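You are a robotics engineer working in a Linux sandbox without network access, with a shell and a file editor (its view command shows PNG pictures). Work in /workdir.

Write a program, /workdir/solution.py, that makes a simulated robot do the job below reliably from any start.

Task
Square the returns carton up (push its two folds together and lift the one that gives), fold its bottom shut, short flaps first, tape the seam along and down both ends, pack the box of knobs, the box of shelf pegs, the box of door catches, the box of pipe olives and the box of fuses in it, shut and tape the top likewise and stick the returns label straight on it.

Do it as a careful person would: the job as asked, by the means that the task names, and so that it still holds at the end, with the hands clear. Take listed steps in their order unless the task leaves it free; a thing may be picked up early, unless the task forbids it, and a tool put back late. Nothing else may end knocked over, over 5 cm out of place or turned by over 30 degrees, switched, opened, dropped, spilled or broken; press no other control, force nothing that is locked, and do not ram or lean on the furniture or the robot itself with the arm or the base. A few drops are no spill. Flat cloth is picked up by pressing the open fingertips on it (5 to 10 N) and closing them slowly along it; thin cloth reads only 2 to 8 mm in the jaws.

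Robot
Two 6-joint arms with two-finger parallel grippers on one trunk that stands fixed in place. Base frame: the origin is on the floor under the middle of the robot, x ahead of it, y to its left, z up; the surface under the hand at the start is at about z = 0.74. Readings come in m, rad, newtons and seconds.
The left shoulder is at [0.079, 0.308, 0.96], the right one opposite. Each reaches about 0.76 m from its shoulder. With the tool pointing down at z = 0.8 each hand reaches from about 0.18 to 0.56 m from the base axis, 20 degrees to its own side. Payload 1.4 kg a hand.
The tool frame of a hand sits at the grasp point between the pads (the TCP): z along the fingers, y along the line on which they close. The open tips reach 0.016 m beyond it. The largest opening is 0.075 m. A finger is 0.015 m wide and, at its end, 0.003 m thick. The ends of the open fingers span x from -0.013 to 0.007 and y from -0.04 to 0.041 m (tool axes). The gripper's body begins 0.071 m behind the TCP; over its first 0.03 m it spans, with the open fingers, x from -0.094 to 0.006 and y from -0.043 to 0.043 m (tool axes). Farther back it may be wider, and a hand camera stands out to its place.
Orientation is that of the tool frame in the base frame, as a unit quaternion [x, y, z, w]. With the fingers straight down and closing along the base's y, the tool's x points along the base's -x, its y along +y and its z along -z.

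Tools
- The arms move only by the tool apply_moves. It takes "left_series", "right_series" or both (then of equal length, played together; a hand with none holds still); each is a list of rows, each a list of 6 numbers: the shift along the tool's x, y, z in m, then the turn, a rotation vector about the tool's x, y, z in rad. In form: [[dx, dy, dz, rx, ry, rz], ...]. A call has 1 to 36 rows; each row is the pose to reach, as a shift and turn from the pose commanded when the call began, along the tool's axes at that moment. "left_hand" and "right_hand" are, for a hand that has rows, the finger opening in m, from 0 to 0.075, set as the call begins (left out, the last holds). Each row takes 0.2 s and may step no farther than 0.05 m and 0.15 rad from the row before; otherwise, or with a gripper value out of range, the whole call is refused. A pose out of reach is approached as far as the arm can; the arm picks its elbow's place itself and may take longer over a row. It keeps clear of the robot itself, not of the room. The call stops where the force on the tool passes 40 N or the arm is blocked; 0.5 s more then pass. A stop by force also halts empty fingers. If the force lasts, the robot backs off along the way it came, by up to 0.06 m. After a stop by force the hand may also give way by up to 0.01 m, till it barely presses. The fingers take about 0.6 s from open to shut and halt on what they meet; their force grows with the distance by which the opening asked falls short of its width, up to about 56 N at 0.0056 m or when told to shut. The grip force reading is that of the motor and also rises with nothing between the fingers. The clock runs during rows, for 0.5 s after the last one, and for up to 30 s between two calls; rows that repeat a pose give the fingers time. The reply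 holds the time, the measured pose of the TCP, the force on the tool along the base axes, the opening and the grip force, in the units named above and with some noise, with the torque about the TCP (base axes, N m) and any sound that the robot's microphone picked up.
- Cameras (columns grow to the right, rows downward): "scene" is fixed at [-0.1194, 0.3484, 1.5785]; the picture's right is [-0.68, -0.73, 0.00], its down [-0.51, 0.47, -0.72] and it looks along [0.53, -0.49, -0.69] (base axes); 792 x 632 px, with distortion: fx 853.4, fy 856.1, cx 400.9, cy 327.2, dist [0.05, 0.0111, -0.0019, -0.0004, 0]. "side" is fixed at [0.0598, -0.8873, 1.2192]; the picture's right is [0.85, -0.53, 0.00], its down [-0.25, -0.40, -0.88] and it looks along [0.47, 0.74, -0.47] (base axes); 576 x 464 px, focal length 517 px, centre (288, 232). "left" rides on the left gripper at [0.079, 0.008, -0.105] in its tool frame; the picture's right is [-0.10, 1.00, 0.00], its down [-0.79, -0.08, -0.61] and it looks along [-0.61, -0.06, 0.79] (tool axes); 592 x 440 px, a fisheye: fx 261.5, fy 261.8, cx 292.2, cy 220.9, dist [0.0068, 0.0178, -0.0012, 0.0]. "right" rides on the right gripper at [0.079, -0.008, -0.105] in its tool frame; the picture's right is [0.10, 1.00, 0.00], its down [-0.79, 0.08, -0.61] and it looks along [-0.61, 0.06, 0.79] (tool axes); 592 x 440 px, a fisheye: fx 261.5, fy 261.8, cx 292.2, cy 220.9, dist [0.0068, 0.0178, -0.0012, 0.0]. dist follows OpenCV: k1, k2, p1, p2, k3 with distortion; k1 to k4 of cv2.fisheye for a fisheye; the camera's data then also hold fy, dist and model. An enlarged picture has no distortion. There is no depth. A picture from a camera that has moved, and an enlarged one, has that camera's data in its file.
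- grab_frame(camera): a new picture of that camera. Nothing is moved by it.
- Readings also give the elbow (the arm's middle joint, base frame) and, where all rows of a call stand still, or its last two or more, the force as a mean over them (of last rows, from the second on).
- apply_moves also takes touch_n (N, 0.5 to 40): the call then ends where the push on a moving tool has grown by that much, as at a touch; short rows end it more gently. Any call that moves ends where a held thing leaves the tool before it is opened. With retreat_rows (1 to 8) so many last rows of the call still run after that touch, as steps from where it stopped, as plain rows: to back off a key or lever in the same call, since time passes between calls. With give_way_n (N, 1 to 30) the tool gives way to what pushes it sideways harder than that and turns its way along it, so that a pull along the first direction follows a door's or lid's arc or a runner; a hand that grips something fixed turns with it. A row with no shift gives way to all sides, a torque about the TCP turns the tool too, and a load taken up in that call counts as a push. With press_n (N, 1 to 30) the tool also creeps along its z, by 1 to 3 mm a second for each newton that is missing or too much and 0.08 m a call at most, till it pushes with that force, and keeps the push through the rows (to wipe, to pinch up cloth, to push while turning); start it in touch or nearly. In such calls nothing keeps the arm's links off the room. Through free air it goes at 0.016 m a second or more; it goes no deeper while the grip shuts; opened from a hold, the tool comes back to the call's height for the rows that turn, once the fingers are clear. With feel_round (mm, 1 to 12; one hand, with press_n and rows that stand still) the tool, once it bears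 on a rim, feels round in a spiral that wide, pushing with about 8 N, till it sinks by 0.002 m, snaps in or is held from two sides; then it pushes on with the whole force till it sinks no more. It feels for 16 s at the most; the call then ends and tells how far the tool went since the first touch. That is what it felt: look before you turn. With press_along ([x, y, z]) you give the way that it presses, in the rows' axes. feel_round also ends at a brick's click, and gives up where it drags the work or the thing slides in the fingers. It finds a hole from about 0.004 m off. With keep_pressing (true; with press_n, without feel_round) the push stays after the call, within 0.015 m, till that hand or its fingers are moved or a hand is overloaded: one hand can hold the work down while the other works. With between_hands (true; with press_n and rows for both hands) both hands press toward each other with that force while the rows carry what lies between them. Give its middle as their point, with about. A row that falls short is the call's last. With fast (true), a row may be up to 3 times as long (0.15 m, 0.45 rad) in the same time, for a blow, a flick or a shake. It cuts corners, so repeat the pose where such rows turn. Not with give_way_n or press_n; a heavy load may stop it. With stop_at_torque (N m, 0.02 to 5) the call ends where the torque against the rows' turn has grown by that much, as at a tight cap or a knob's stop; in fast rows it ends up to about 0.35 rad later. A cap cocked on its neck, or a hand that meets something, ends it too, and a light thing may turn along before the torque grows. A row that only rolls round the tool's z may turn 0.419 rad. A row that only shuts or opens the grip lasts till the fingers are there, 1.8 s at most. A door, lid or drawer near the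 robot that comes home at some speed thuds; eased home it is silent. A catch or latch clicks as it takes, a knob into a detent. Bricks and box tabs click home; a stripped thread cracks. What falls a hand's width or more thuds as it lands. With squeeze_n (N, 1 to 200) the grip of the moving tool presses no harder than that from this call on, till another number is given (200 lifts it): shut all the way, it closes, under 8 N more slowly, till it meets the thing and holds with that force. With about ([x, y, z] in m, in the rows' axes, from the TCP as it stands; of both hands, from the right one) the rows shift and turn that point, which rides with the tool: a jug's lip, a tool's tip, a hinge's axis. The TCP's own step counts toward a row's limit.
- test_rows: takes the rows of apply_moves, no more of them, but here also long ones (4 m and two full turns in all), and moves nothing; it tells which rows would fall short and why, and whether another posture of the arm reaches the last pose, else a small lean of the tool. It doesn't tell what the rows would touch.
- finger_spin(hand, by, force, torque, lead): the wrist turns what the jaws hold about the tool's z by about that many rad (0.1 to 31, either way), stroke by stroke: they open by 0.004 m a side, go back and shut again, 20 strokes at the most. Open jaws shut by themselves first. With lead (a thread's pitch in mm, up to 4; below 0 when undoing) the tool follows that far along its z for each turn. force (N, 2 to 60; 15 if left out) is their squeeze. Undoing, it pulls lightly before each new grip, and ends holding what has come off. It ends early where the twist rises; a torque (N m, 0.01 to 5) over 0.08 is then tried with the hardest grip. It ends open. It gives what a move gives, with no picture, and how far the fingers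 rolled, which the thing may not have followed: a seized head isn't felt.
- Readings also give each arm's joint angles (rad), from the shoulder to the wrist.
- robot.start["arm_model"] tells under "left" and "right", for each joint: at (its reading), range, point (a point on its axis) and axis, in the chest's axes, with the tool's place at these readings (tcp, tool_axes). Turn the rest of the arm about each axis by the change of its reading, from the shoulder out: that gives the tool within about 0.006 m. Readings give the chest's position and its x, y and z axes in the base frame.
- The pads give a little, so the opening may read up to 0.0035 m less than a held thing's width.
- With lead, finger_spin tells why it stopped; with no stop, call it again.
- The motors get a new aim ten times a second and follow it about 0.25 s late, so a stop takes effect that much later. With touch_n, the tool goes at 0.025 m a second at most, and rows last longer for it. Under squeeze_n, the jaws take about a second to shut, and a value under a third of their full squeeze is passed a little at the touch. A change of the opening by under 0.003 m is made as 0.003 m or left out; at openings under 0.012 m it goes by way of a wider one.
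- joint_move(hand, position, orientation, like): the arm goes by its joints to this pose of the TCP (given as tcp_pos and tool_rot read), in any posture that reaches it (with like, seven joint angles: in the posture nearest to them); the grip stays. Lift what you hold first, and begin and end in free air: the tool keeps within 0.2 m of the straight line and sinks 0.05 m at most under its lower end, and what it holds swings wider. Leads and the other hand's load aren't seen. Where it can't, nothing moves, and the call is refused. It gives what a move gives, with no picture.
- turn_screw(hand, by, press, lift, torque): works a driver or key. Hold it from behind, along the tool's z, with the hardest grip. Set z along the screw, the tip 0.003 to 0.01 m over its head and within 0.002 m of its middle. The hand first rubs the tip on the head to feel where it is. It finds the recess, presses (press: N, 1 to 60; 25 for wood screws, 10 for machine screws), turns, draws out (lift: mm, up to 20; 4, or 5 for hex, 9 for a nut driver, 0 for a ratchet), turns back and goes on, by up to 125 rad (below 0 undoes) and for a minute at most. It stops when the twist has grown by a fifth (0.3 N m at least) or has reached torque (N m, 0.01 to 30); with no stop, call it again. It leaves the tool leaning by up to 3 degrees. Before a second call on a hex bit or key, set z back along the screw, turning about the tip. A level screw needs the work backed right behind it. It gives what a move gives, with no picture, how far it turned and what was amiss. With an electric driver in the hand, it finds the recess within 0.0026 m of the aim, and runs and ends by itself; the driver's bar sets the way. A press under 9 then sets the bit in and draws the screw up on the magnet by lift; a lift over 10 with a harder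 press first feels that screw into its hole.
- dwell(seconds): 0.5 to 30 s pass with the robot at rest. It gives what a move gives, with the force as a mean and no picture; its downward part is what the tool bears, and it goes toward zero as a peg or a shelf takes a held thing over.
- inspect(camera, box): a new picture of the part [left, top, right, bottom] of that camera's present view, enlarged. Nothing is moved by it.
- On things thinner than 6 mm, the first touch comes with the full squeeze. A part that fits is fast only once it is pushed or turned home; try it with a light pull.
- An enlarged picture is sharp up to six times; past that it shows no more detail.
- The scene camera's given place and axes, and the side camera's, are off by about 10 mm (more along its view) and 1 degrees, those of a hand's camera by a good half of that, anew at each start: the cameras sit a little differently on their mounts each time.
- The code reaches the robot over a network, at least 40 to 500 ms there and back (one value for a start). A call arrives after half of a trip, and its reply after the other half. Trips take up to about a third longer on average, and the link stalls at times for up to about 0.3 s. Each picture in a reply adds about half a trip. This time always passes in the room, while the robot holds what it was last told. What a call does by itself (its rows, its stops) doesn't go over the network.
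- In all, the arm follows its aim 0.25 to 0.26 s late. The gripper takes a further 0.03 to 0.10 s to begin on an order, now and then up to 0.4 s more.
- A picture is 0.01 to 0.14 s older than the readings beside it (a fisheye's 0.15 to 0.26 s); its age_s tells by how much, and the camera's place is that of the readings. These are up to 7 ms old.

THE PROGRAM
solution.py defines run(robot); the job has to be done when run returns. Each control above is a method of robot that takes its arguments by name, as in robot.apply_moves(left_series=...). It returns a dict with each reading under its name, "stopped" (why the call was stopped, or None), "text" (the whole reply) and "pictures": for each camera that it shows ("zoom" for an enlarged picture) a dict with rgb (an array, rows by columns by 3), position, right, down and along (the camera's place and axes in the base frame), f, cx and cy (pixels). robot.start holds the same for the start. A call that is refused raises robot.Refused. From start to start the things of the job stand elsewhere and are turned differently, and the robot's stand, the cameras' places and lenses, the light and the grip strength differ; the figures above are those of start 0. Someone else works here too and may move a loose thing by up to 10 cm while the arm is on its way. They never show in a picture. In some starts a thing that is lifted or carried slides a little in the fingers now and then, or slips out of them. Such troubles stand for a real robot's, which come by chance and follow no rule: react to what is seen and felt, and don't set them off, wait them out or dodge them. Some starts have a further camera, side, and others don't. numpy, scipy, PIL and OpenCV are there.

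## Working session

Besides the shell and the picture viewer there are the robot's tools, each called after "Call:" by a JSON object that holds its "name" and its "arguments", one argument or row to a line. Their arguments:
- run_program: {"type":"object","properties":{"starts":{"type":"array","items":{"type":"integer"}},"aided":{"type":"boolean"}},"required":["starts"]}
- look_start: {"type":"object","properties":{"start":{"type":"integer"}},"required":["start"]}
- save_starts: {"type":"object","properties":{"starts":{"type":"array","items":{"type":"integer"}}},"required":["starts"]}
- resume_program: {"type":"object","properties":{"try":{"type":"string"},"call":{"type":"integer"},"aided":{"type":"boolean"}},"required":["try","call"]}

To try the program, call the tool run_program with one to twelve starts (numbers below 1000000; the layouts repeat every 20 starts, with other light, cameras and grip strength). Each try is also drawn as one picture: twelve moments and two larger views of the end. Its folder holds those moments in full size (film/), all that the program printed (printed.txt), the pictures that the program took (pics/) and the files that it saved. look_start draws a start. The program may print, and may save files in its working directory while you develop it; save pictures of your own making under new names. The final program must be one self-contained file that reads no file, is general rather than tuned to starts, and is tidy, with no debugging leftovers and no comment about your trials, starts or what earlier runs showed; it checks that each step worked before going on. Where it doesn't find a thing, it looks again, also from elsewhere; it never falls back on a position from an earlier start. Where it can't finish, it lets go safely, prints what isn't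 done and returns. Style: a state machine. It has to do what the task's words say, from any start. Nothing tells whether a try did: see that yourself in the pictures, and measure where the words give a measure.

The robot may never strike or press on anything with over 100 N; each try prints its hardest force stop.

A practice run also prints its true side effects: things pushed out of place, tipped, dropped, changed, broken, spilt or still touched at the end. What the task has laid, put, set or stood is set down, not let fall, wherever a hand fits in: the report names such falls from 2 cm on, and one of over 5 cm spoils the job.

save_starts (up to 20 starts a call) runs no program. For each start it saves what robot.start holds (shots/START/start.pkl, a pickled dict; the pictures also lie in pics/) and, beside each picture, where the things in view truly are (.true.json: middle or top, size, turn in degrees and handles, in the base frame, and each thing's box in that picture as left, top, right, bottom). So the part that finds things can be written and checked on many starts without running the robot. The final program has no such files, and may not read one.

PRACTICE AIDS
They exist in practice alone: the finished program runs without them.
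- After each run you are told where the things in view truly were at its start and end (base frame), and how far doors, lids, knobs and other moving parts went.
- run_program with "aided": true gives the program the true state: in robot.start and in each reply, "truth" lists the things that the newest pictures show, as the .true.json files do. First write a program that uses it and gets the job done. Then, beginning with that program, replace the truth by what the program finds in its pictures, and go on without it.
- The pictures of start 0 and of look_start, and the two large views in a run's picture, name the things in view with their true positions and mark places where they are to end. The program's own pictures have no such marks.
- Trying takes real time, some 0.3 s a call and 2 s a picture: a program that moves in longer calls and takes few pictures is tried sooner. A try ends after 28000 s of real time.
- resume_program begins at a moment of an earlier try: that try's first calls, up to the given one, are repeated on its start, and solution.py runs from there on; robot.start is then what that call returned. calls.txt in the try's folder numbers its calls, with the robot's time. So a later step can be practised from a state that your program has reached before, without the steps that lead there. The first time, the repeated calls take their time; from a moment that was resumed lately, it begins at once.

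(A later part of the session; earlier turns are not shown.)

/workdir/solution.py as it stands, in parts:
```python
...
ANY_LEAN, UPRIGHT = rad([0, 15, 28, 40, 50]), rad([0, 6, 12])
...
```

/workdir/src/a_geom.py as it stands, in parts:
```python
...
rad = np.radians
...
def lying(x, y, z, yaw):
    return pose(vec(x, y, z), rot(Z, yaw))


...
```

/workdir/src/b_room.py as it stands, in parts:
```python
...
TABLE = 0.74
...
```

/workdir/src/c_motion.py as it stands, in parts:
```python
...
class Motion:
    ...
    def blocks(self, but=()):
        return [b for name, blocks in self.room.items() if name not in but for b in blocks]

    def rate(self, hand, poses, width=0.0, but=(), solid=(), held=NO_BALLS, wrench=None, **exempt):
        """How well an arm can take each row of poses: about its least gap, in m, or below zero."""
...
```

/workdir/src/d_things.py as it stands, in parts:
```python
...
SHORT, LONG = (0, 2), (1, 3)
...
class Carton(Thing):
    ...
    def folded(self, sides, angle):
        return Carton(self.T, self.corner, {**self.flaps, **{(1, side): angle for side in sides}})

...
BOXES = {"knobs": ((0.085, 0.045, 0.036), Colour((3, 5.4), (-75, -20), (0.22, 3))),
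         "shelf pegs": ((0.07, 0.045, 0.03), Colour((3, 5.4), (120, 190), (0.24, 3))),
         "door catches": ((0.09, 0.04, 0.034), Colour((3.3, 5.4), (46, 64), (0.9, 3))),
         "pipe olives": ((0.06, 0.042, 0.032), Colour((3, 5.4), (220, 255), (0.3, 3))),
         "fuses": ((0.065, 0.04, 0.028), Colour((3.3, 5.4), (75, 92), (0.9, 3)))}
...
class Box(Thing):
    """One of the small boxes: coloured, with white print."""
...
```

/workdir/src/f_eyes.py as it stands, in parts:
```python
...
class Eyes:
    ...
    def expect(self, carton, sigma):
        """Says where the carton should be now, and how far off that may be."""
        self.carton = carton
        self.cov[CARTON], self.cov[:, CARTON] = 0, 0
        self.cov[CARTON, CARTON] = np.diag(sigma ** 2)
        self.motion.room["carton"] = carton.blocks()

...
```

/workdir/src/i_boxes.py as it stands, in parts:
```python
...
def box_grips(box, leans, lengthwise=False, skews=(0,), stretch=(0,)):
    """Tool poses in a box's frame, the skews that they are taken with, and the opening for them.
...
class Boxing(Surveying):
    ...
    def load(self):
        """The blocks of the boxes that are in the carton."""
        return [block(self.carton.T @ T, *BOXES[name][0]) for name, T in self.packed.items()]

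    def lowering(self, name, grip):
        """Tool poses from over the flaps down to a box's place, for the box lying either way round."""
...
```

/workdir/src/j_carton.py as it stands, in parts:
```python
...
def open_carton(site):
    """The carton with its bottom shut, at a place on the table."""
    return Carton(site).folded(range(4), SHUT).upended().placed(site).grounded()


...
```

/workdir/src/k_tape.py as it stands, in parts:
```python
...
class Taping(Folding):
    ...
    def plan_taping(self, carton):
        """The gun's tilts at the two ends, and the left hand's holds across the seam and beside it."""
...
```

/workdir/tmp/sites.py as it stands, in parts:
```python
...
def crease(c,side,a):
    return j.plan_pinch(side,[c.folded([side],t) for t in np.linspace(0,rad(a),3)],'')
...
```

```bash
cd /workdir/tmp && cat sites.py pk.py; cat ../mock.py
```

```text
import sys,os
sys.path.insert(0,'/workdir')
os.chdir('/workdir')
import mock as M
from mock import *
os.makedirs('tmp/mock/s',exist_ok=True);os.chdir('tmp/mock/s')
M.note=lambda *a:None
r=Robot(0);j=Mock(r);r.job=j;j.i=0;j.t0=0;j.room=dict(FIXTURES)
def at_site(x,y,yaw):
    j.site=lying(x,y,TABLE,rad(yaw));c=standing_carton(j.site);j.eyes.expect(c,np.zeros(15));return c
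def crease(c,side,a):
    return j.plan_pinch(side,[c.folded([side],t) for t in np.linspace(0,rad(a),3)],'')
if __name__=='__main__':
  for yaw in map(int,sys.argv[1:]):
    print('yaw',yaw)
    for x in (0.34,0.37,0.40,0.43,0.46):
        s=f'{x:.2f} '
        for y in (-0.22,-0.18,-0.14,-0.10,-0.06):
            c=at_site(x,y,yaw)
            a=[crease(c,k,45) for k in SHORT]
            c2=c.folded(SHORT,rad(87))
            b=[crease(c2,1,76),crease(c2.folded([1],rad(42)),3,76)]
            c3=c2.folded(LONG,rad(50));j.eyes.expect(c3,np.zeros(15))
            t=j.plan_taping(c3)[0]
            f=lambda v:f'{max(-99,int(round(1000*v))):3d}'
            s+=f' | {y:.2f}: {f(min(p[0] for p in a))} {f(b[0][0])}{b[0][1][0]}{f(b[1][0])}{b[1][1][0]} t{f(t)}'
        print(s,flush=True)
import sys
sys.path.insert(0,'/workdir/tmp')
from sites import *
for n in BOXES: j.things[n]=Box(n)
for (x,y,yaw) in [(0.39,-0.15,-57),(0.39,-0.12,-54),(0.39,-0.09,-51),(0.42,-0.13,-54),(0.42,-0.10,-51),(0.45,-0.11,-51),(0.45,-0.08,-48)]:
    j.site=lying(x,y,TABLE,rad(yaw));c=Carton(j.site,flaps={(e,s):(0.0 if e>0 else SHUT) for e in (1,-1) for s in range(4)}).grounded();j.eyes.expect(c,np.zeros(15))
    for hand in HANDS:
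        s=f'{x} {y} {hand[0]}: '
        for n in BOXES:
            res=[]
            for lean in (0,6,12,18,24,30):
                grips,_,op=box_grips(j.things[n],rad([lean]))
                b=-1
                for g in grips[:,0]:
                    poses,pitch=j.lowering(n,g)
                    room=j.rate(hand,poses,j.things[n].size[1],gripped=c.blocks(),but=['carton'])
                    b=max(b,room[pitch<0.01].max())
                res.append(max(-99,int(round(1000*b))))
            s+=' | '+' '.join(f'{v:3d}' for v in res)
        print(s)
"""Planning dry run with fake vision: python3 mock.py START... (uses src/)"""
import sys,os,glob,time,traceback
sys.path.insert(0,'/workdir')
import devlib as D
exec(''.join(open(f).read() for f in sorted(glob.glob('/workdir/src/*.py'))))
LEFT=[.33,.23,.31,.33,.28,.32,.27,.39,.29,.37,.32,.42,.22,.37,.28,.32,.32,.40,.33,.32]
class Refused(Exception): pass
class Robot:
    Refused=Refused
    def __init__(s,i): s.start=D.start(i);s._n=1;s.t=0;s.pics=0
    def dwell(s,seconds): s.t+=seconds
    def apply_moves(s,**k):
        n=max(len(k.get(h+'_series',[])) for h in HANDS);assert 0<n<=36;s._n+=1;s.t+=0.2*n+0.8
        for h in HANDS:
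            if h+'_hand' in k:
                w=k[h+'_hand'];assert 0<=w<=0.075;s.job.arms[h].width=w if w>0 else s.job.between
        return {'stopped':None,'time_s':s.t}
class Mock(Job):
    between=0.0004
    def read(s,r):
        s.reply=r
        for a in s.arms.values():
            a.joints=a.meant
            spare=np.minimum(a.meant-JOINT_LOW,JOINT_HIGH-a.meant).min()
            if spare<0.0: note('!!! limit',a.hand,a.meant.round(2))
        s.heard+=['snap']
        return r
    def move(s,paths,*a,**k):
        for h,p in paths.items():
            P=p.poses if isinstance(p,Path) else np.reshape(p,(-1,4,4));m=s.arms[h].linkage.inverse(P)[1].min()
            if m<0.0: note('!!! REACH',h,round(m,2),traceback.extract_stack()[-2].name,traceback.extract_stack()[-2].lineno)
        return Job.move(s,paths,*a,**k)
    def trace(s,*a): pass
    def show(s,*a): pass
    def checkpoint(s):
        note(f'=== {s.state.name} t={s.robot.t:.0f} calls {s.robot._n} pics {s.robot.pics} cpu {time.time()-s.t0:.0f}');return s.state.name in STOP
    def survey(s):
        T=D.truth(s.i);c=T['returns carton'];R=rot(Z,rad(c['yaw']))@rot(X,SHUT)
        s.eyes.expect(Carton(pose(vec(*c['centre'][:2],0.7436)+R@heading(FLAT)*0.085,R),FLAT),np.zeros(15))
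        g=GUNS[s.i];front=g['table'][0][0];left=LEFT[s.i]
        s.table=(front,0.9),(left-1.18,left)
        s.room['card']=g['card'] or [block(lying(front+0.45,-0.38,TABLE,0)@pose(R=rot(Y,rad(12)))@pose((0.1,0,0.16)),0.2,0.46,0.36)]
        for n in BOXES:
            t=T['box of '+n];s.enter(n,Box(n).placed(lying(*t['centre'],rad(t['yaw']))))
        t=T['returns label'];s.enter(LABEL,Label().placed(lying(*t['centre'],rad(t['yaw']+90))))
        s.enter(GUN,Gun().placed(g['gun']));s.gun_home=g['gun'];s.robot.t+=45;s.robot.pics+=18
    def watch(s,hands=HANDS,shapes=None): s.robot.pics+=3
    def confirm(s,n,h): s.robot.pics+=3;return True
    def pick(s,hand,name,grip,*a):
        s.between=abs(axis(grip,1)@(s.things[name].size*(1,1,0)));Job.pick(s,hand,name,grip,*a);s.between=0.0004
    def pinch(s,h): s.between=0.003;Job.pinch(s,h);s.between=0.0004
    def check_packed(s,n): s.face('right',origin(s.carton.T@s.packed[n]),Z,0.97);s.robot.pics+=1
    def gauge_gun(s): s.robot.pics+=3
    def check_tape(s):
        for h,p,n in(('right',vec(0,0,LID),Z),('right',vec(END,0,0.03),X),('left',vec(-END,0,0.03),-X)): s.face(h,at(s.carton.T,p),along(s.carton.T,n),0.7)
        return True
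    def check_label(s,side): pass
    def recover(s):
        tb=traceback.extract_tb(sys.exc_info()[2]);print(' > '.join(f.name for f in tb[1:]));pickle.dump(plain(s),open('fail.pkl','wb'))
        if not isinstance(sys.exc_info()[1],Moved): s.tries[s.state]=99
GUNS=pickle.load(open('/workdir/tmp/guns.pkl','rb'))
TRIES=4
def main():
    STOP=os.environ.get('STOP','').split()
    for i in map(int,sys.argv[1:]):
        os.makedirs(f'/workdir/tmp/mock/{i}',exist_ok=True);os.chdir(f'/workdir/tmp/mock/{i}');os.system('rm -f trace.txt')
        r=Robot(i);j=Mock(r);r.job=j;j.i=i;j.t0=time.time();print(i,end=' ')
        try: j.run()
        except Exception: print(traceback.format_exc()[-600:])
        sys.stdout.flush()

def plot(j,extra=(),S=520):
    im=np.full((int(.75*S),int(1.0*S),3),255,np.uint8)
    def px(P): return np.stack([(0.45-P[...,1])*S,(0.85-P[...,0])*S],-1).round().astype(np.int32)
    def poly(b,c,fill=False):
        h=cv2.convexHull(px(corners([b])))
        cv2.fillConvexPoly(im,h,c) if fill else cv2.polylines(im,[h],True,c,1,cv2.LINE_AA)
    (f,_),(r,l)=j.table;poly(block(pose(((f+.9)/2,(r+l)/2,0)),.9-f,l-r,1),(225,240,250),True)
    for h in HANDS: cv2.circle(im,tuple(px(SHOULDER[h]).tolist()),int(.48*S),(170,170,170),1)
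    col={'knobs':(160,0,130),'shelf pegs':(0,150,0),'door catches':(0,120,255),'pipe olives':(220,80,0),'fuses':(0,200,220)}
    for n,B in j.room.items():
        if n in FIXTURES: continue
        for b in B: poly(b,col.get(n,(80,80,80)),n in col)
    for b,c in extra: poly(b,c)
    cv2.putText(im,str(j.i),(5,20),0,.7,(0,0,0),2);return im
if __name__=='__main__': main()
```

```bash
cd /workdir/tmp && cat > sites2.py <<'E'
import sys
sys.path.insert(0,'/workdir/tmp')
from sites import *
for n in BOXES: j.things[n]=Box(n)
j.packed={}
f=lambda v:f'{max(-99,int(round(1000*v))):3d}'
for yaw in map(int,sys.argv[1:]):
  print('yaw',yaw)
  for x in (0.37,0.39,0.41,0.43,0.45):
    s=f'{x:.2f} '
    for y in (-0.20,-0.17,-0.14,-0.11):
        j.site=lying(x,y,TABLE,rad(yaw));c=open_carton(j.site);j.eyes.expect(c,np.zeros(15))
        res=[]
        for n in BOXES:
            grips,_,op=box_grips(j.things[n],UPRIGHT)
            b=-1
            for g in grips[:,0]:
                poses,pitch=j.lowering(n,g)
                room=j.rate('right',poses,j.things[n].size[1],gripped=c.blocks(),but=['carton'])
                b=max(b,room.max())
            res.append(b)
        a=[crease(c,k,45) for k in SHORT]
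        c2=c.folded(SHORT,rad(87))
        b=[crease(c2,1,58),crease(c2.folded([1],rad(25)),3,58)]
        c3=c2.folded(LONG,rad(50));j.eyes.expect(c3,np.zeros(15))
        t=j.plan_taping(c3)[0]
        s+=f' | {y:.2f}: p{f(min(res))} s{f(min(p[0] for p in a))} l{f(min(p[0] for p in b))} t{f(t)}'
    print(s,flush=True)
E
export OMP_NUM_THREADS=1; (python3 sites2.py -45 -55 > a.txt & python3 sites2.py -65 -75 > b.txt; wait); cat a.txt b.txt
```

```text
yaw -45
0.37  | -0.20: p  6 s 20 l-11 t-19 | -0.17: p  3 s 20 l-11 t-19 | -0.14: p  2 s 20 l-11 t-18 | -0.11: p  0 s 20 l-11 t-14
0.39  | -0.20: p  6 s 20 l -3 t-13 | -0.17: p  4 s 20 l-11 t-13 | -0.14: p  2 s 20 l-11 t-13 | -0.11: p  0 s 20 l-11 t-13
0.41  | -0.20: p  7 s 20 l -2 t-13 | -0.17: p  4 s 20 l -2 t-13 | -0.14: p  2 s 20 l -7 t-13 | -0.11: p  1 s 20 l -7 t-13
0.43  | -0.20: p  6 s 19 l -2 t-13 | -0.17: p  5 s 20 l -2 t-13 | -0.14: p  3 s 20 l -7 t-13 | -0.11: p -1 s 20 l -7 t-13
0.45  | -0.20: p  6 s 19 l 12 t -5 | -0.17: p  4 s 19 l 12 t -1 | -0.14: p -1 s 19 l 10 t -1 | -0.11: p -5 s 19 l  5 t -1
yaw -55
0.37  | -0.20: p  1 s 20 l -5 t-13 | -0.17: p  0 s 20 l-11 t-13 | -0.14: p -1 s 20 l-11 t-13 | -0.11: p -1 s 20 l-11 t-13
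0.39  | -0.20: p  2 s 20 l -2 t-13 | -0.17: p  0 s 20 l -7 t-13 | -0.14: p -1 s 20 l -7 t-13 | -0.11: p -1 s 20 l -7 t-13
0.41  | -0.20: p  2 s 20 l -2 t-13 | -0.17: p  0 s 20 l -2 t-13 | -0.14: p -1 s 20 l -2 t-13 | -0.11: p -1 s 20 l -5 t-13
0.43  | -0.20: p  2 s 20 l 15 t -3 | -0.17: p  1 s 20 l 14 t -3 | -0.14: p -1 s 20 l 10 t -3 | -0.11: p-24 s 20 l  6 t -3
0.45  | -0.20: p  2 s 20 l 15 t -5 | -0.17: p  1 s 20 l 15 t  2 | -0.14: p -6 s 20 l 14 t  9 | -0.11: p-99 s 20 l 10 t 12
yaw -65
0.37  | -0.20: p -1 s 20 l -2 t-13 | -0.17: p -1 s 20 l -7 t-13 | -0.14: p -1 s 20 l -7 t-13 | -0.11: p -1 s 20 l -7 t-13
0.39  | -0.20: p -1 s 20 l 12 t-13 | -0.17: p -1 s 20 l 12 t-13 | -0.14: p -1 s 20 l  9 t-13 | -0.11: p -1 s 20 l  6 t-13
0.41  | -0.20: p -1 s 20 l 15 t  1 | -0.17: p -1 s 20 l 15 t  1 | -0.14: p -1 s 20 l 13 t  1 | -0.11: p -8 s 20 l 10 t -6
0.43  | -0.20: p -1 s 20 l 15 t  1 | -0.17: p -1 s 20 l 15 t  4 | -0.14: p-99 s 20 l 15 t -2 | -0.11: p-99 s 20 l 15 t-15
0.45  | -0.20: p -1 s 20 l 15 t-10 | -0.17: p-24 s 20 l 15 t  1 | -0.14: p-99 s 20 l 15 t -9 | -0.11: p-99 s 20 l 15 t-13
yaw -75
0.37  | -0.20: p -1 s 20 l 15 t -9 | -0.17: p -1 s 20 l 15 t-17 | -0.14: p  0 s 20 l 15 t-24 | -0.11: p  1 s 20 l 11 t-32
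0.39  | -0.20: p -1 s 20 l 15 t-14 | -0.17: p -1 s 20 l 15 t-22 | -0.14: p -1 s 20 l 15 t-24 | -0.11: p  0 s 20 l 15 t-32
0.41  | -0.20: p -1 s 20 l 15 t-18 | -0.17: p -1 s 20 l 15 t-22 | -0.14: p -1 s 20 l 15 t-27 | -0.11: p  0 s 20 l 15 t-32
0.43  | -0.20: p -1 s 20 l 15 t-27 | -0.17: p -1 s 20 l 15 t-33 | -0.14: p -1 s 20 l 15 t-29 | -0.11: p -4 s 20 l 15 t-34
0.45  | -0.20: p-99 s 20 l 15 t-28 | -0.17: p-99 s 20 l 15 t-31 | -0.14: p-99 s 20 l 15 t-41 | -0.11: p-28 s 20 l 15 t-38
```

```bash
cd /workdir/tmp && sed -i 's/for x in (0.37,0.39,0.41,0.43,0.45)/for x in (0.44,0.46,0.48,0.50)/; s/for y in (-0.20,-0.17,-0.14,-0.11)/for y in (-0.19,-0.165,-0.14,-0.115)/' sites2.py; export OMP_NUM_THREADS=1; (python3 sites2.py -42 -48 > a.txt & python3 sites2.py -53 -58 > b.txt; wait); cat a.txt b.txt; python3 - <<'E'
import pickle,numpy as np
G=pickle.load(open('/workdir/tmp/guns.pkl','rb'))
for i in range(20):
    g=G[i];print(i,round(g['table'][0][0],2),g['gun'][:2,3].round(2),round(np.degrees(np.arctan2(g['gun'][1,0],g['gun'][0,0]))), None if not g['card'] else (g['card'][0][0][:3,3].round(2),g['card'][0][1].round(2)))
E
```

```text
yaw -42
0.44  | -0.19: p  5 s 19 l -2 t-12 | -0.17: p  6 s 19 l -2 t-12 | -0.14: p  3 s 19 l -2 t-12 | -0.12: p -1 s 19 l -7 t-12
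0.46  | -0.19: p  1 s 19 l 15 t -1 | -0.17: p  1 s 19 l 15 t  2 | -0.14: p  0 s 19 l 11 t  5 | -0.12: p -4 s 19 l  7 t  5
0.48  | -0.19: p -1 s 18 l 15 t -6 | -0.17: p -1 s 19 l 15 t  1 | -0.14: p -3 s 19 l 14 t  2 | -0.12: p -9 s 19 l 10 t  9
0.50  | -0.19: p -5 s 12 l 15 t-13 | -0.17: p -2 s 14 l 15 t -6 | -0.14: p -7 s 15 l 15 t  1 | -0.12: p-11 s 15 l 14 t  5
yaw -48
0.44  | -0.19: p  5 s 20 l  9 t -6 | -0.17: p  3 s 20 l  9 t -6 | -0.14: p  2 s 20 l  9 t -6 | -0.12: p -3 s 20 l  5 t -6
0.46  | -0.19: p  1 s 19 l 15 t -5 | -0.17: p -1 s 19 l 15 t  2 | -0.14: p -3 s 19 l 12 t  8 | -0.12: p-11 s 19 l  9 t 13
0.48  | -0.19: p  0 s 19 l 15 t -6 | -0.17: p -3 s 19 l 15 t  1 | -0.14: p-10 s 19 l 15 t  2 | -0.12: p-20 s 19 l 13 t  9
0.50  | -0.19: p -3 s 19 l 15 t-13 | -0.17: p -8 s 19 l 15 t -6 | -0.14: p-18 s 19 l 15 t  1 | -0.12: p-99 s 19 l 15 t  7
yaw -53
0.44  | -0.19: p  3 s 20 l 15 t  1 | -0.17: p  1 s 20 l 14 t  2 | -0.14: p  0 s 20 l 11 t  2 | -0.12: p-12 s 20 l  7 t  2
0.46  | -0.19: p  1 s 19 l 15 t -5 | -0.17: p -1 s 19 l 15 t  2 | -0.14: p -6 s 19 l 15 t  8 | -0.12: p-99 s 19 l 11 t 13
0.48  | -0.19: p -2 s 19 l 15 t -6 | -0.17: p -5 s 19 l 15 t  1 | -0.14: p-21 s 19 l 15 t  6 | -0.12: p-99 s 19 l 15 t  8
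0.50  | -0.19: p -9 s 19 l 15 t-13 | -0.17: p-13 s 19 l 15 t -6 | -0.14: p-99 s 19 l 15 t  1 | -0.12: p-99 s 19 l 15 t  5
yaw -58
0.44  | -0.19: p  1 s 20 l 15 t  1 | -0.17: p -1 s 20 l 15 t  8 | -0.14: p -7 s 20 l 14 t 12 | -0.12: p-99 s 20 l 11 t 10
0.46  | -0.19: p -1 s 20 l 15 t -1 | -0.17: p -6 s 20 l 15 t  2 | -0.14: p-99 s 20 l 15 t  7 | -0.12: p-99 s 20 l 15 t  7
0.48  | -0.19: p -5 s 19 l 15 t -6 | -0.17: p-21 s 19 l 15 t  1 | -0.14: p-99 s 19 l 15 t  3 | -0.12: p-99 s 19 l 15 t  6
0.50  | -0.19: p-20 s 19 l 15 t -9 | -0.17: p-99 s 19 l 15 t -6 | -0.14: p-99 s 19 l 15 t  0 | -0.12: p-99 s 19 l 15 t -2
0 0.27 [ 0.66 -0.7 ] 3 (array([ 0.82, -0.28,  0.88]), array([0.1 , 0.23, 0.18]))
1 0.36 [ 0.76 -0.72] 17 None
2 0.28 [ 0.72 -0.56] 18 (array([ 0.9 , -0.3 ,  0.88]), array([0.1 , 0.23, 0.18]))
3 0.26 [ 0.63 -0.66] 14 (array([ 0.87, -0.3 ,  0.88]), array([0.1 , 0.23, 0.18]))
4 0.23 [ 0.68 -0.73] -4 (array([ 0.76, -0.35,  0.88]), array([0.1 , 0.23, 0.18]))
5 0.23 [ 0.6  -0.64] 10 (array([ 0.85, -0.27,  0.88]), array([0.1 , 0.23, 0.18]))
6 0.31 [ 0.77 -0.61] 29 (array([ 0.95, -0.38,  0.88]), array([0.1 , 0.23, 0.18]))
7 0.28 [ 0.72 -0.64] 16 (array([ 0.88, -0.26,  0.88]), array([0.1 , 0.23, 0.18]))
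8 0.28 [ 0.68 -0.65] -12 (array([ 0.87, -0.26,  0.88]), array([0.1 , 0.23, 0.18]))
9 0.28 [ 0.72 -0.53] 21 (array([ 0.9 , -0.25,  0.88]), array([0.1 , 0.23, 0.18]))
10 0.23 [ 0.6  -0.64] 11 (array([ 0.85, -0.28,  0.88]), array([0.1 , 0.23, 0.18]))
11 0.18 [ 0.52 -0.56] 0 (array([ 0.77, -0.23,  0.88]), array([0.1 , 0.23, 0.18]))
12 0.32 [ 0.73 -0.75] 19 (array([ 0.91, -0.47,  0.88]), array([0.1 , 0.23, 0.18]))
13 0.23 [ 0.66 -0.68] -9 (array([ 0.77, -0.24,  0.88]), array([0.1 , 0.23, 0.18]))
14 0.32 [ 0.7  -0.69] 11 (array([ 0.96, -0.38,  0.88]), array([0.1 , 0.23, 0.18]))
15 0.23 [ 0.58 -0.66] 10 (array([ 0.83, -0.39,  0.88]), array([0.1 , 0.23, 0.18]))
16 0.23 [ 0.58 -0.67] 4 (array([ 0.85, -0.17,  0.88]), array([0.1 , 0.23, 0.18]))
17 0.23 [ 0.6  -0.64] 12 (array([ 0.78, -0.28,  0.88]), array([0.1 , 0.23, 0.18]))
18 0.33 [ 0.7  -0.64] 11 (array([ 0.96, -0.26,  0.88]), array([0.1 , 0.23, 0.18]))
19 0.28 [ 0.7  -0.55] 37 (array([ 0.88, -0.17,  0.88]), array([0.1 , 0.23, 0.18]))
```

```bash
cd /workdir && cat ed.py && cat src/h_survey.py && grep -n "\.size" src/e_sight.py src/f_eyes.py && grep -n "self.site" src/*.py | cut -c1-140
```

```text
def sub(f,a,b,n=1):
    f='/workdir/src/'+f if '/' not in f and f!='mock.py' else f
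    s=open(f).read(); assert a in s,(f,a); open(f,'w').write(s.replace(a,b) if n==0 else s.replace(a,b,n))
def cut(f,a,b,new):
    f='/workdir/src/'+f if '/' not in f and f!='mock.py' else f
    s=open(f).read(); i=s.index(a); k=s.index(b,i) if b else len(s); open(f,'w').write(s[:i]+new+s[k:])


# ----------------------------------------------------------------------------
# The survey: the flat carton shows the arms' errors, then everything else is found.
# ----------------------------------------------------------------------------
GUN, LABEL = "tape gun", "label"
WORK_AREA = (0.1, 0.9), (-0.9, 0.45)


def step_in(profile, places, low, high):
    """Where, between two bounds, a profile rises most."""
    rise = np.correlate(np.pad(profile, 8, "edge"), np.sign(np.arange(-8, 9)), "valid")
    return float(places[np.argmax(np.where((places > low) & (places < high), rise, -np.inf))])


class Surveying(Bench):
    def survey(self):
        self.room = {**FIXTURES, "unseen": [block(pose((0.7, 0, TABLE)), 1.1, 3, 0.2), block(pose((0.9, 0, 1)), 0.56, 3, 0.6)]}
        for arm in self.arms.values():
            arm.linkage = AS_READ[arm.hand]
        self.find_flat_carton()
        views = self.calibrate()
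        views += self.overview(vec(0.45, 0.14, TABLE), vec(0.48, -0.58, TABLE))
        views += [self.eyes.take(name) for name in self.eyes.fixed]
        for view in views[-len(self.eyes.fixed):]:
            if not self.learn_from(view) and view.camera == "scene" and len(Outline(view, self.carton).uv) > 60:
                raise Moved("the carton has moved")
        self.eyes.pin()
        del self.room["unseen"]
        self.find_table([self.eyes.aligned(view) for view in views])
        self.find_things(views)

    def find_flat_carton(self):
        for attempt in range(2):
            view = self.eyes.take("scene")
            fits = []
            for guess in search([view], flat_carton(0.45, -0.25, -SHUT), 0.26, rad(np.arange(-49, 50, 3.5))):
                self.eyes.expect(guess, carton_doubt(0.03, 0.04, 0.003, dict.fromkeys(range(4), 0.01)))
                fits.append((self.eyes.fit([view], starts=(24, 4, 1)), guess))
            fit, guess = max(fits, key=lambda pair: pair[0].evidence)
            self.show("flat", [view], fit)  # DEV
            if fit.share > 0.65 and fit.count > 50:
                return self.eyes.believe(fit)
            self.travel(PARKED)
        raise Trouble("the carton isn't seen")

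    def learn_from(self, view):
        fit = self.eyes.fit([view], starts=(100, 10, 1))
        self.show("learn", [view], fit)  # DEV
        good = fit.count > 45 and fit.share > 0.62
        if good:
            self.eyes.believe(fit)
        return good

    def calibrate(self):
        """Looks at the carton from the postures that tell most of the arms' errors."""
        views, learnt = [], dict.fromkeys(HANDS, 0)
        for turn in range(9):
            goals = {}
            for hand in HANDS[::1 if turn % 2 else -1]:
                target = origin(self.carton.T) + 0.05 * SIDE[hand] * Y
                other = self.swept(OTHER[hand], goals[OTHER[hand]], OPEN) if goals else None
                goals[hand] = self.vantage(hand, target, other, (0.27, 0.35, 0.43), lambda Q, T: (
                    (0.5 if turn else 0.05) * self.eyes.gains(hand, Q)
                    + 20 * np.minimum(SIDE[hand] * (origin(T)[:, 1] - target[1]) - 0.02, 0)))
            self.travel(goals)
            self.robot.dwell(seconds=0.5)
            for hand in HANDS:
                views.append(self.eyes.take(hand))
                learnt[hand] += self.learn_from(views[-1])
            if min(learnt.values()) >= 5:
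                return views
        raise Trouble("the hands' cameras don't make out the carton")

    def overview(self, *targets):
        """A view of a point from each hand."""
        left = self.vantage("left", targets[0], None, (0.34, 0.42), lambda Q, T: 3 * axis(T, 2) @ -Z)
        right = self.vantage("right", targets[1], self.swept("left", left, OPEN), (0.34, 0.42), lambda Q, T: 3 * axis(T, 2) @ -Z)
        self.travel({"left": left, "right": right})
        views = [self.eyes.take(hand) for hand in HANDS]
        for view in views:
            self.learn_from(view)
        return views

    def find_table(self, views):
        """Finds the table's front edge and its ends, and the card that stands on it."""
        P = ground(*WORK_AREA, TABLE, 0.005)
        xs, ys = P[:, 0, 0], P[0, :, 1]
        wood = mosaic(views, P, WOOD)[0]
        middle = origin(self.carton.T)
        front = step_in(wood[:, np.abs(ys - middle[1]) < 0.45].mean(1), xs, 0, middle[0] - 0.02)
        across = wood[(xs > front + 0.02) & (xs < front + 0.35)].mean(0)
        self.table = (front, 0.9), (step_in(across, ys, -1, middle[1] - 0.35), step_in(-across, ys, middle[1] + 0.35, 1))
        parts, count = ndimage.label((mosaic(views, P, WHITE)[0] > 0.55) & (P[..., 0] > middle[0] + 0.1)
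                                     & (np.abs(P[..., 1] - middle[1]) < 0.4))
        card = parts == 1 + np.argmax(np.bincount(parts.ravel(), minlength=2)[1:])
        wide = np.flatnonzero(card.sum(0) > 2)
        if len(wide) > 20:
            x, y = xs[card[:, wide].argmax(0)], ys[wide]
            half = len(y) // 3
            slope = np.median((x[half:] - x[:-half]) / (y[half:] - y[:-half]))
            y = y[np.abs(x - slope * y - np.median(x - slope * y)) < 0.02][[0, -1]].mean(), np.median(x - slope * y)
            foot = lying(y[1] + slope * y[0], y[0], TABLE, -math.atan(slope))
            self.room["card"] = [block(foot @ pose(R=rot(Y, rad(12))) @ pose((0.1, 0, 0.16)), 0.2, 0.46, 0.36)]
            note("card", origin(foot).round(3), deg(-math.atan(slope)).round())  # DEV
        note("table", np.round(self.table, 3).tolist())  # DEV

    def find_things(self, views):
        middle = origin(self.carton.T)
        (front, back), (right, left) = self.table
        wanted = [(GUN, Gun(), (right, middle[1] - 0.1))] + [(name, Box(name), (middle[1], left)) for name in BOXES]
        for name, thing, across in wanted + [(LABEL, Label(), (middle[1] + 0.1, left))]:
            found = self.eyes.locate(thing, views, (front, back), across, self.blocks((*FIXTURES, "carton")))
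            self.show("locate " + name, views, self.eyes.last)  # DEV
            if found:
                self.enter(name, found)
            else:
                self.things[name] = thing.placed(shifted(thing.T, vec(middle[0], np.mean(across), 0)))
        for name in [name for name in self.things if name not in self.room]:
            self.find(name)
        self.gun_home = self.things[GUN].T

    def enter(self, name, thing):
        if name == LABEL and axis(thing.T, 0)[0] < 0:
            thing = thing.placed(thing.T @ pose(R=rot(Z, math.pi)))
        super().enter(name, thing)
src/e_sight.py:22:        self.size = vec(*picture["rgb"].shape[1::-1])
src/e_sight.py:43:        ok = (uv > margin).all(-1) & (uv < self.size - 1 - margin).all(-1)
src/e_sight.py:45:            ok &= norm(uv - self.centre) < self.size[0] / 2 - 8 - margin
src/e_sight.py:238:            u, v = np.moveaxis(np.clip(uv, 0, view.size - 1).astype(int), -1, 0)
src/f_eyes.py:60:            middle = np.clip((uv.min(0) + uv.max(0)) / 2, 0, whole.size)
src/f_eyes.py:61:            half = whole.size * np.clip((np.ptp(uv, axis=0) / whole.size).max() / 2 + 0.06, 0.1, 0.5)
src/f_eyes.py:62:            middle = np.clip(middle, half, whole.size - half)
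src/f_eyes.py:158:            patch = np.array([ground((x - 0.25, x + 0.25), (y - 0.25, y + 0.25), z + k * thing.size[2], step) for k in (-0.4, 0.4)])
src/j_carton.py:84:        self.site = sites[np.argmin(cost), 0]
src/j_carton.py:85:        note("site", origin(self.site).round(3), deg(yaw_of(axis(self.site, 0))).round(), cost.min().round(3))  # DEV
src/j_carton.py:90:        way = between(wall @ pose((0.03, 0.03, 0)), self.site, np.linspace(0.3, 1, 4))
src/j_carton.py:93:                block(self.site @ pose((0, 0.02, 0)), 0.28, 0.25, 0.2), block(self.site @ pose((0.15, 0, 0)), 0.2, 0.2, 0
src/j_carton.py:186:        foot = raised(between(start, self.site @ pose(edge * Y), s), np.interp(s, (0, 0.2, 0.8, 1), (0, 0.015, 0.015, 0)
src/j_carton.py:273:            return self.carton.placed(between(self.carton.T, raised(self.site, origin(self.carton.T)[2] - TABLE), share)
src/j_carton.py:397:        down = self.site @ pose(vec(0, 0.14 * np.sin(arc) - 0.087, 0.14 * np.cos(arc)))
src/j_carton.py:429:        upright = self.carton.upended().placed(self.site).grounded()
src/j_carton.py:430:        tipped = [upright.placed(self.site @ pose(R=rot(X, k * SHUT))).grounded() for k in (1, -1)]
src/k_tape.py:56:        zone = [block(self.site, LENGTH + 0.3, WIDTH + 0.15, 0.3)] if reach > 0.03 else []
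src/m_job.py:63:        self.make_room(self.keep_out(), open_carton(self.site))
```

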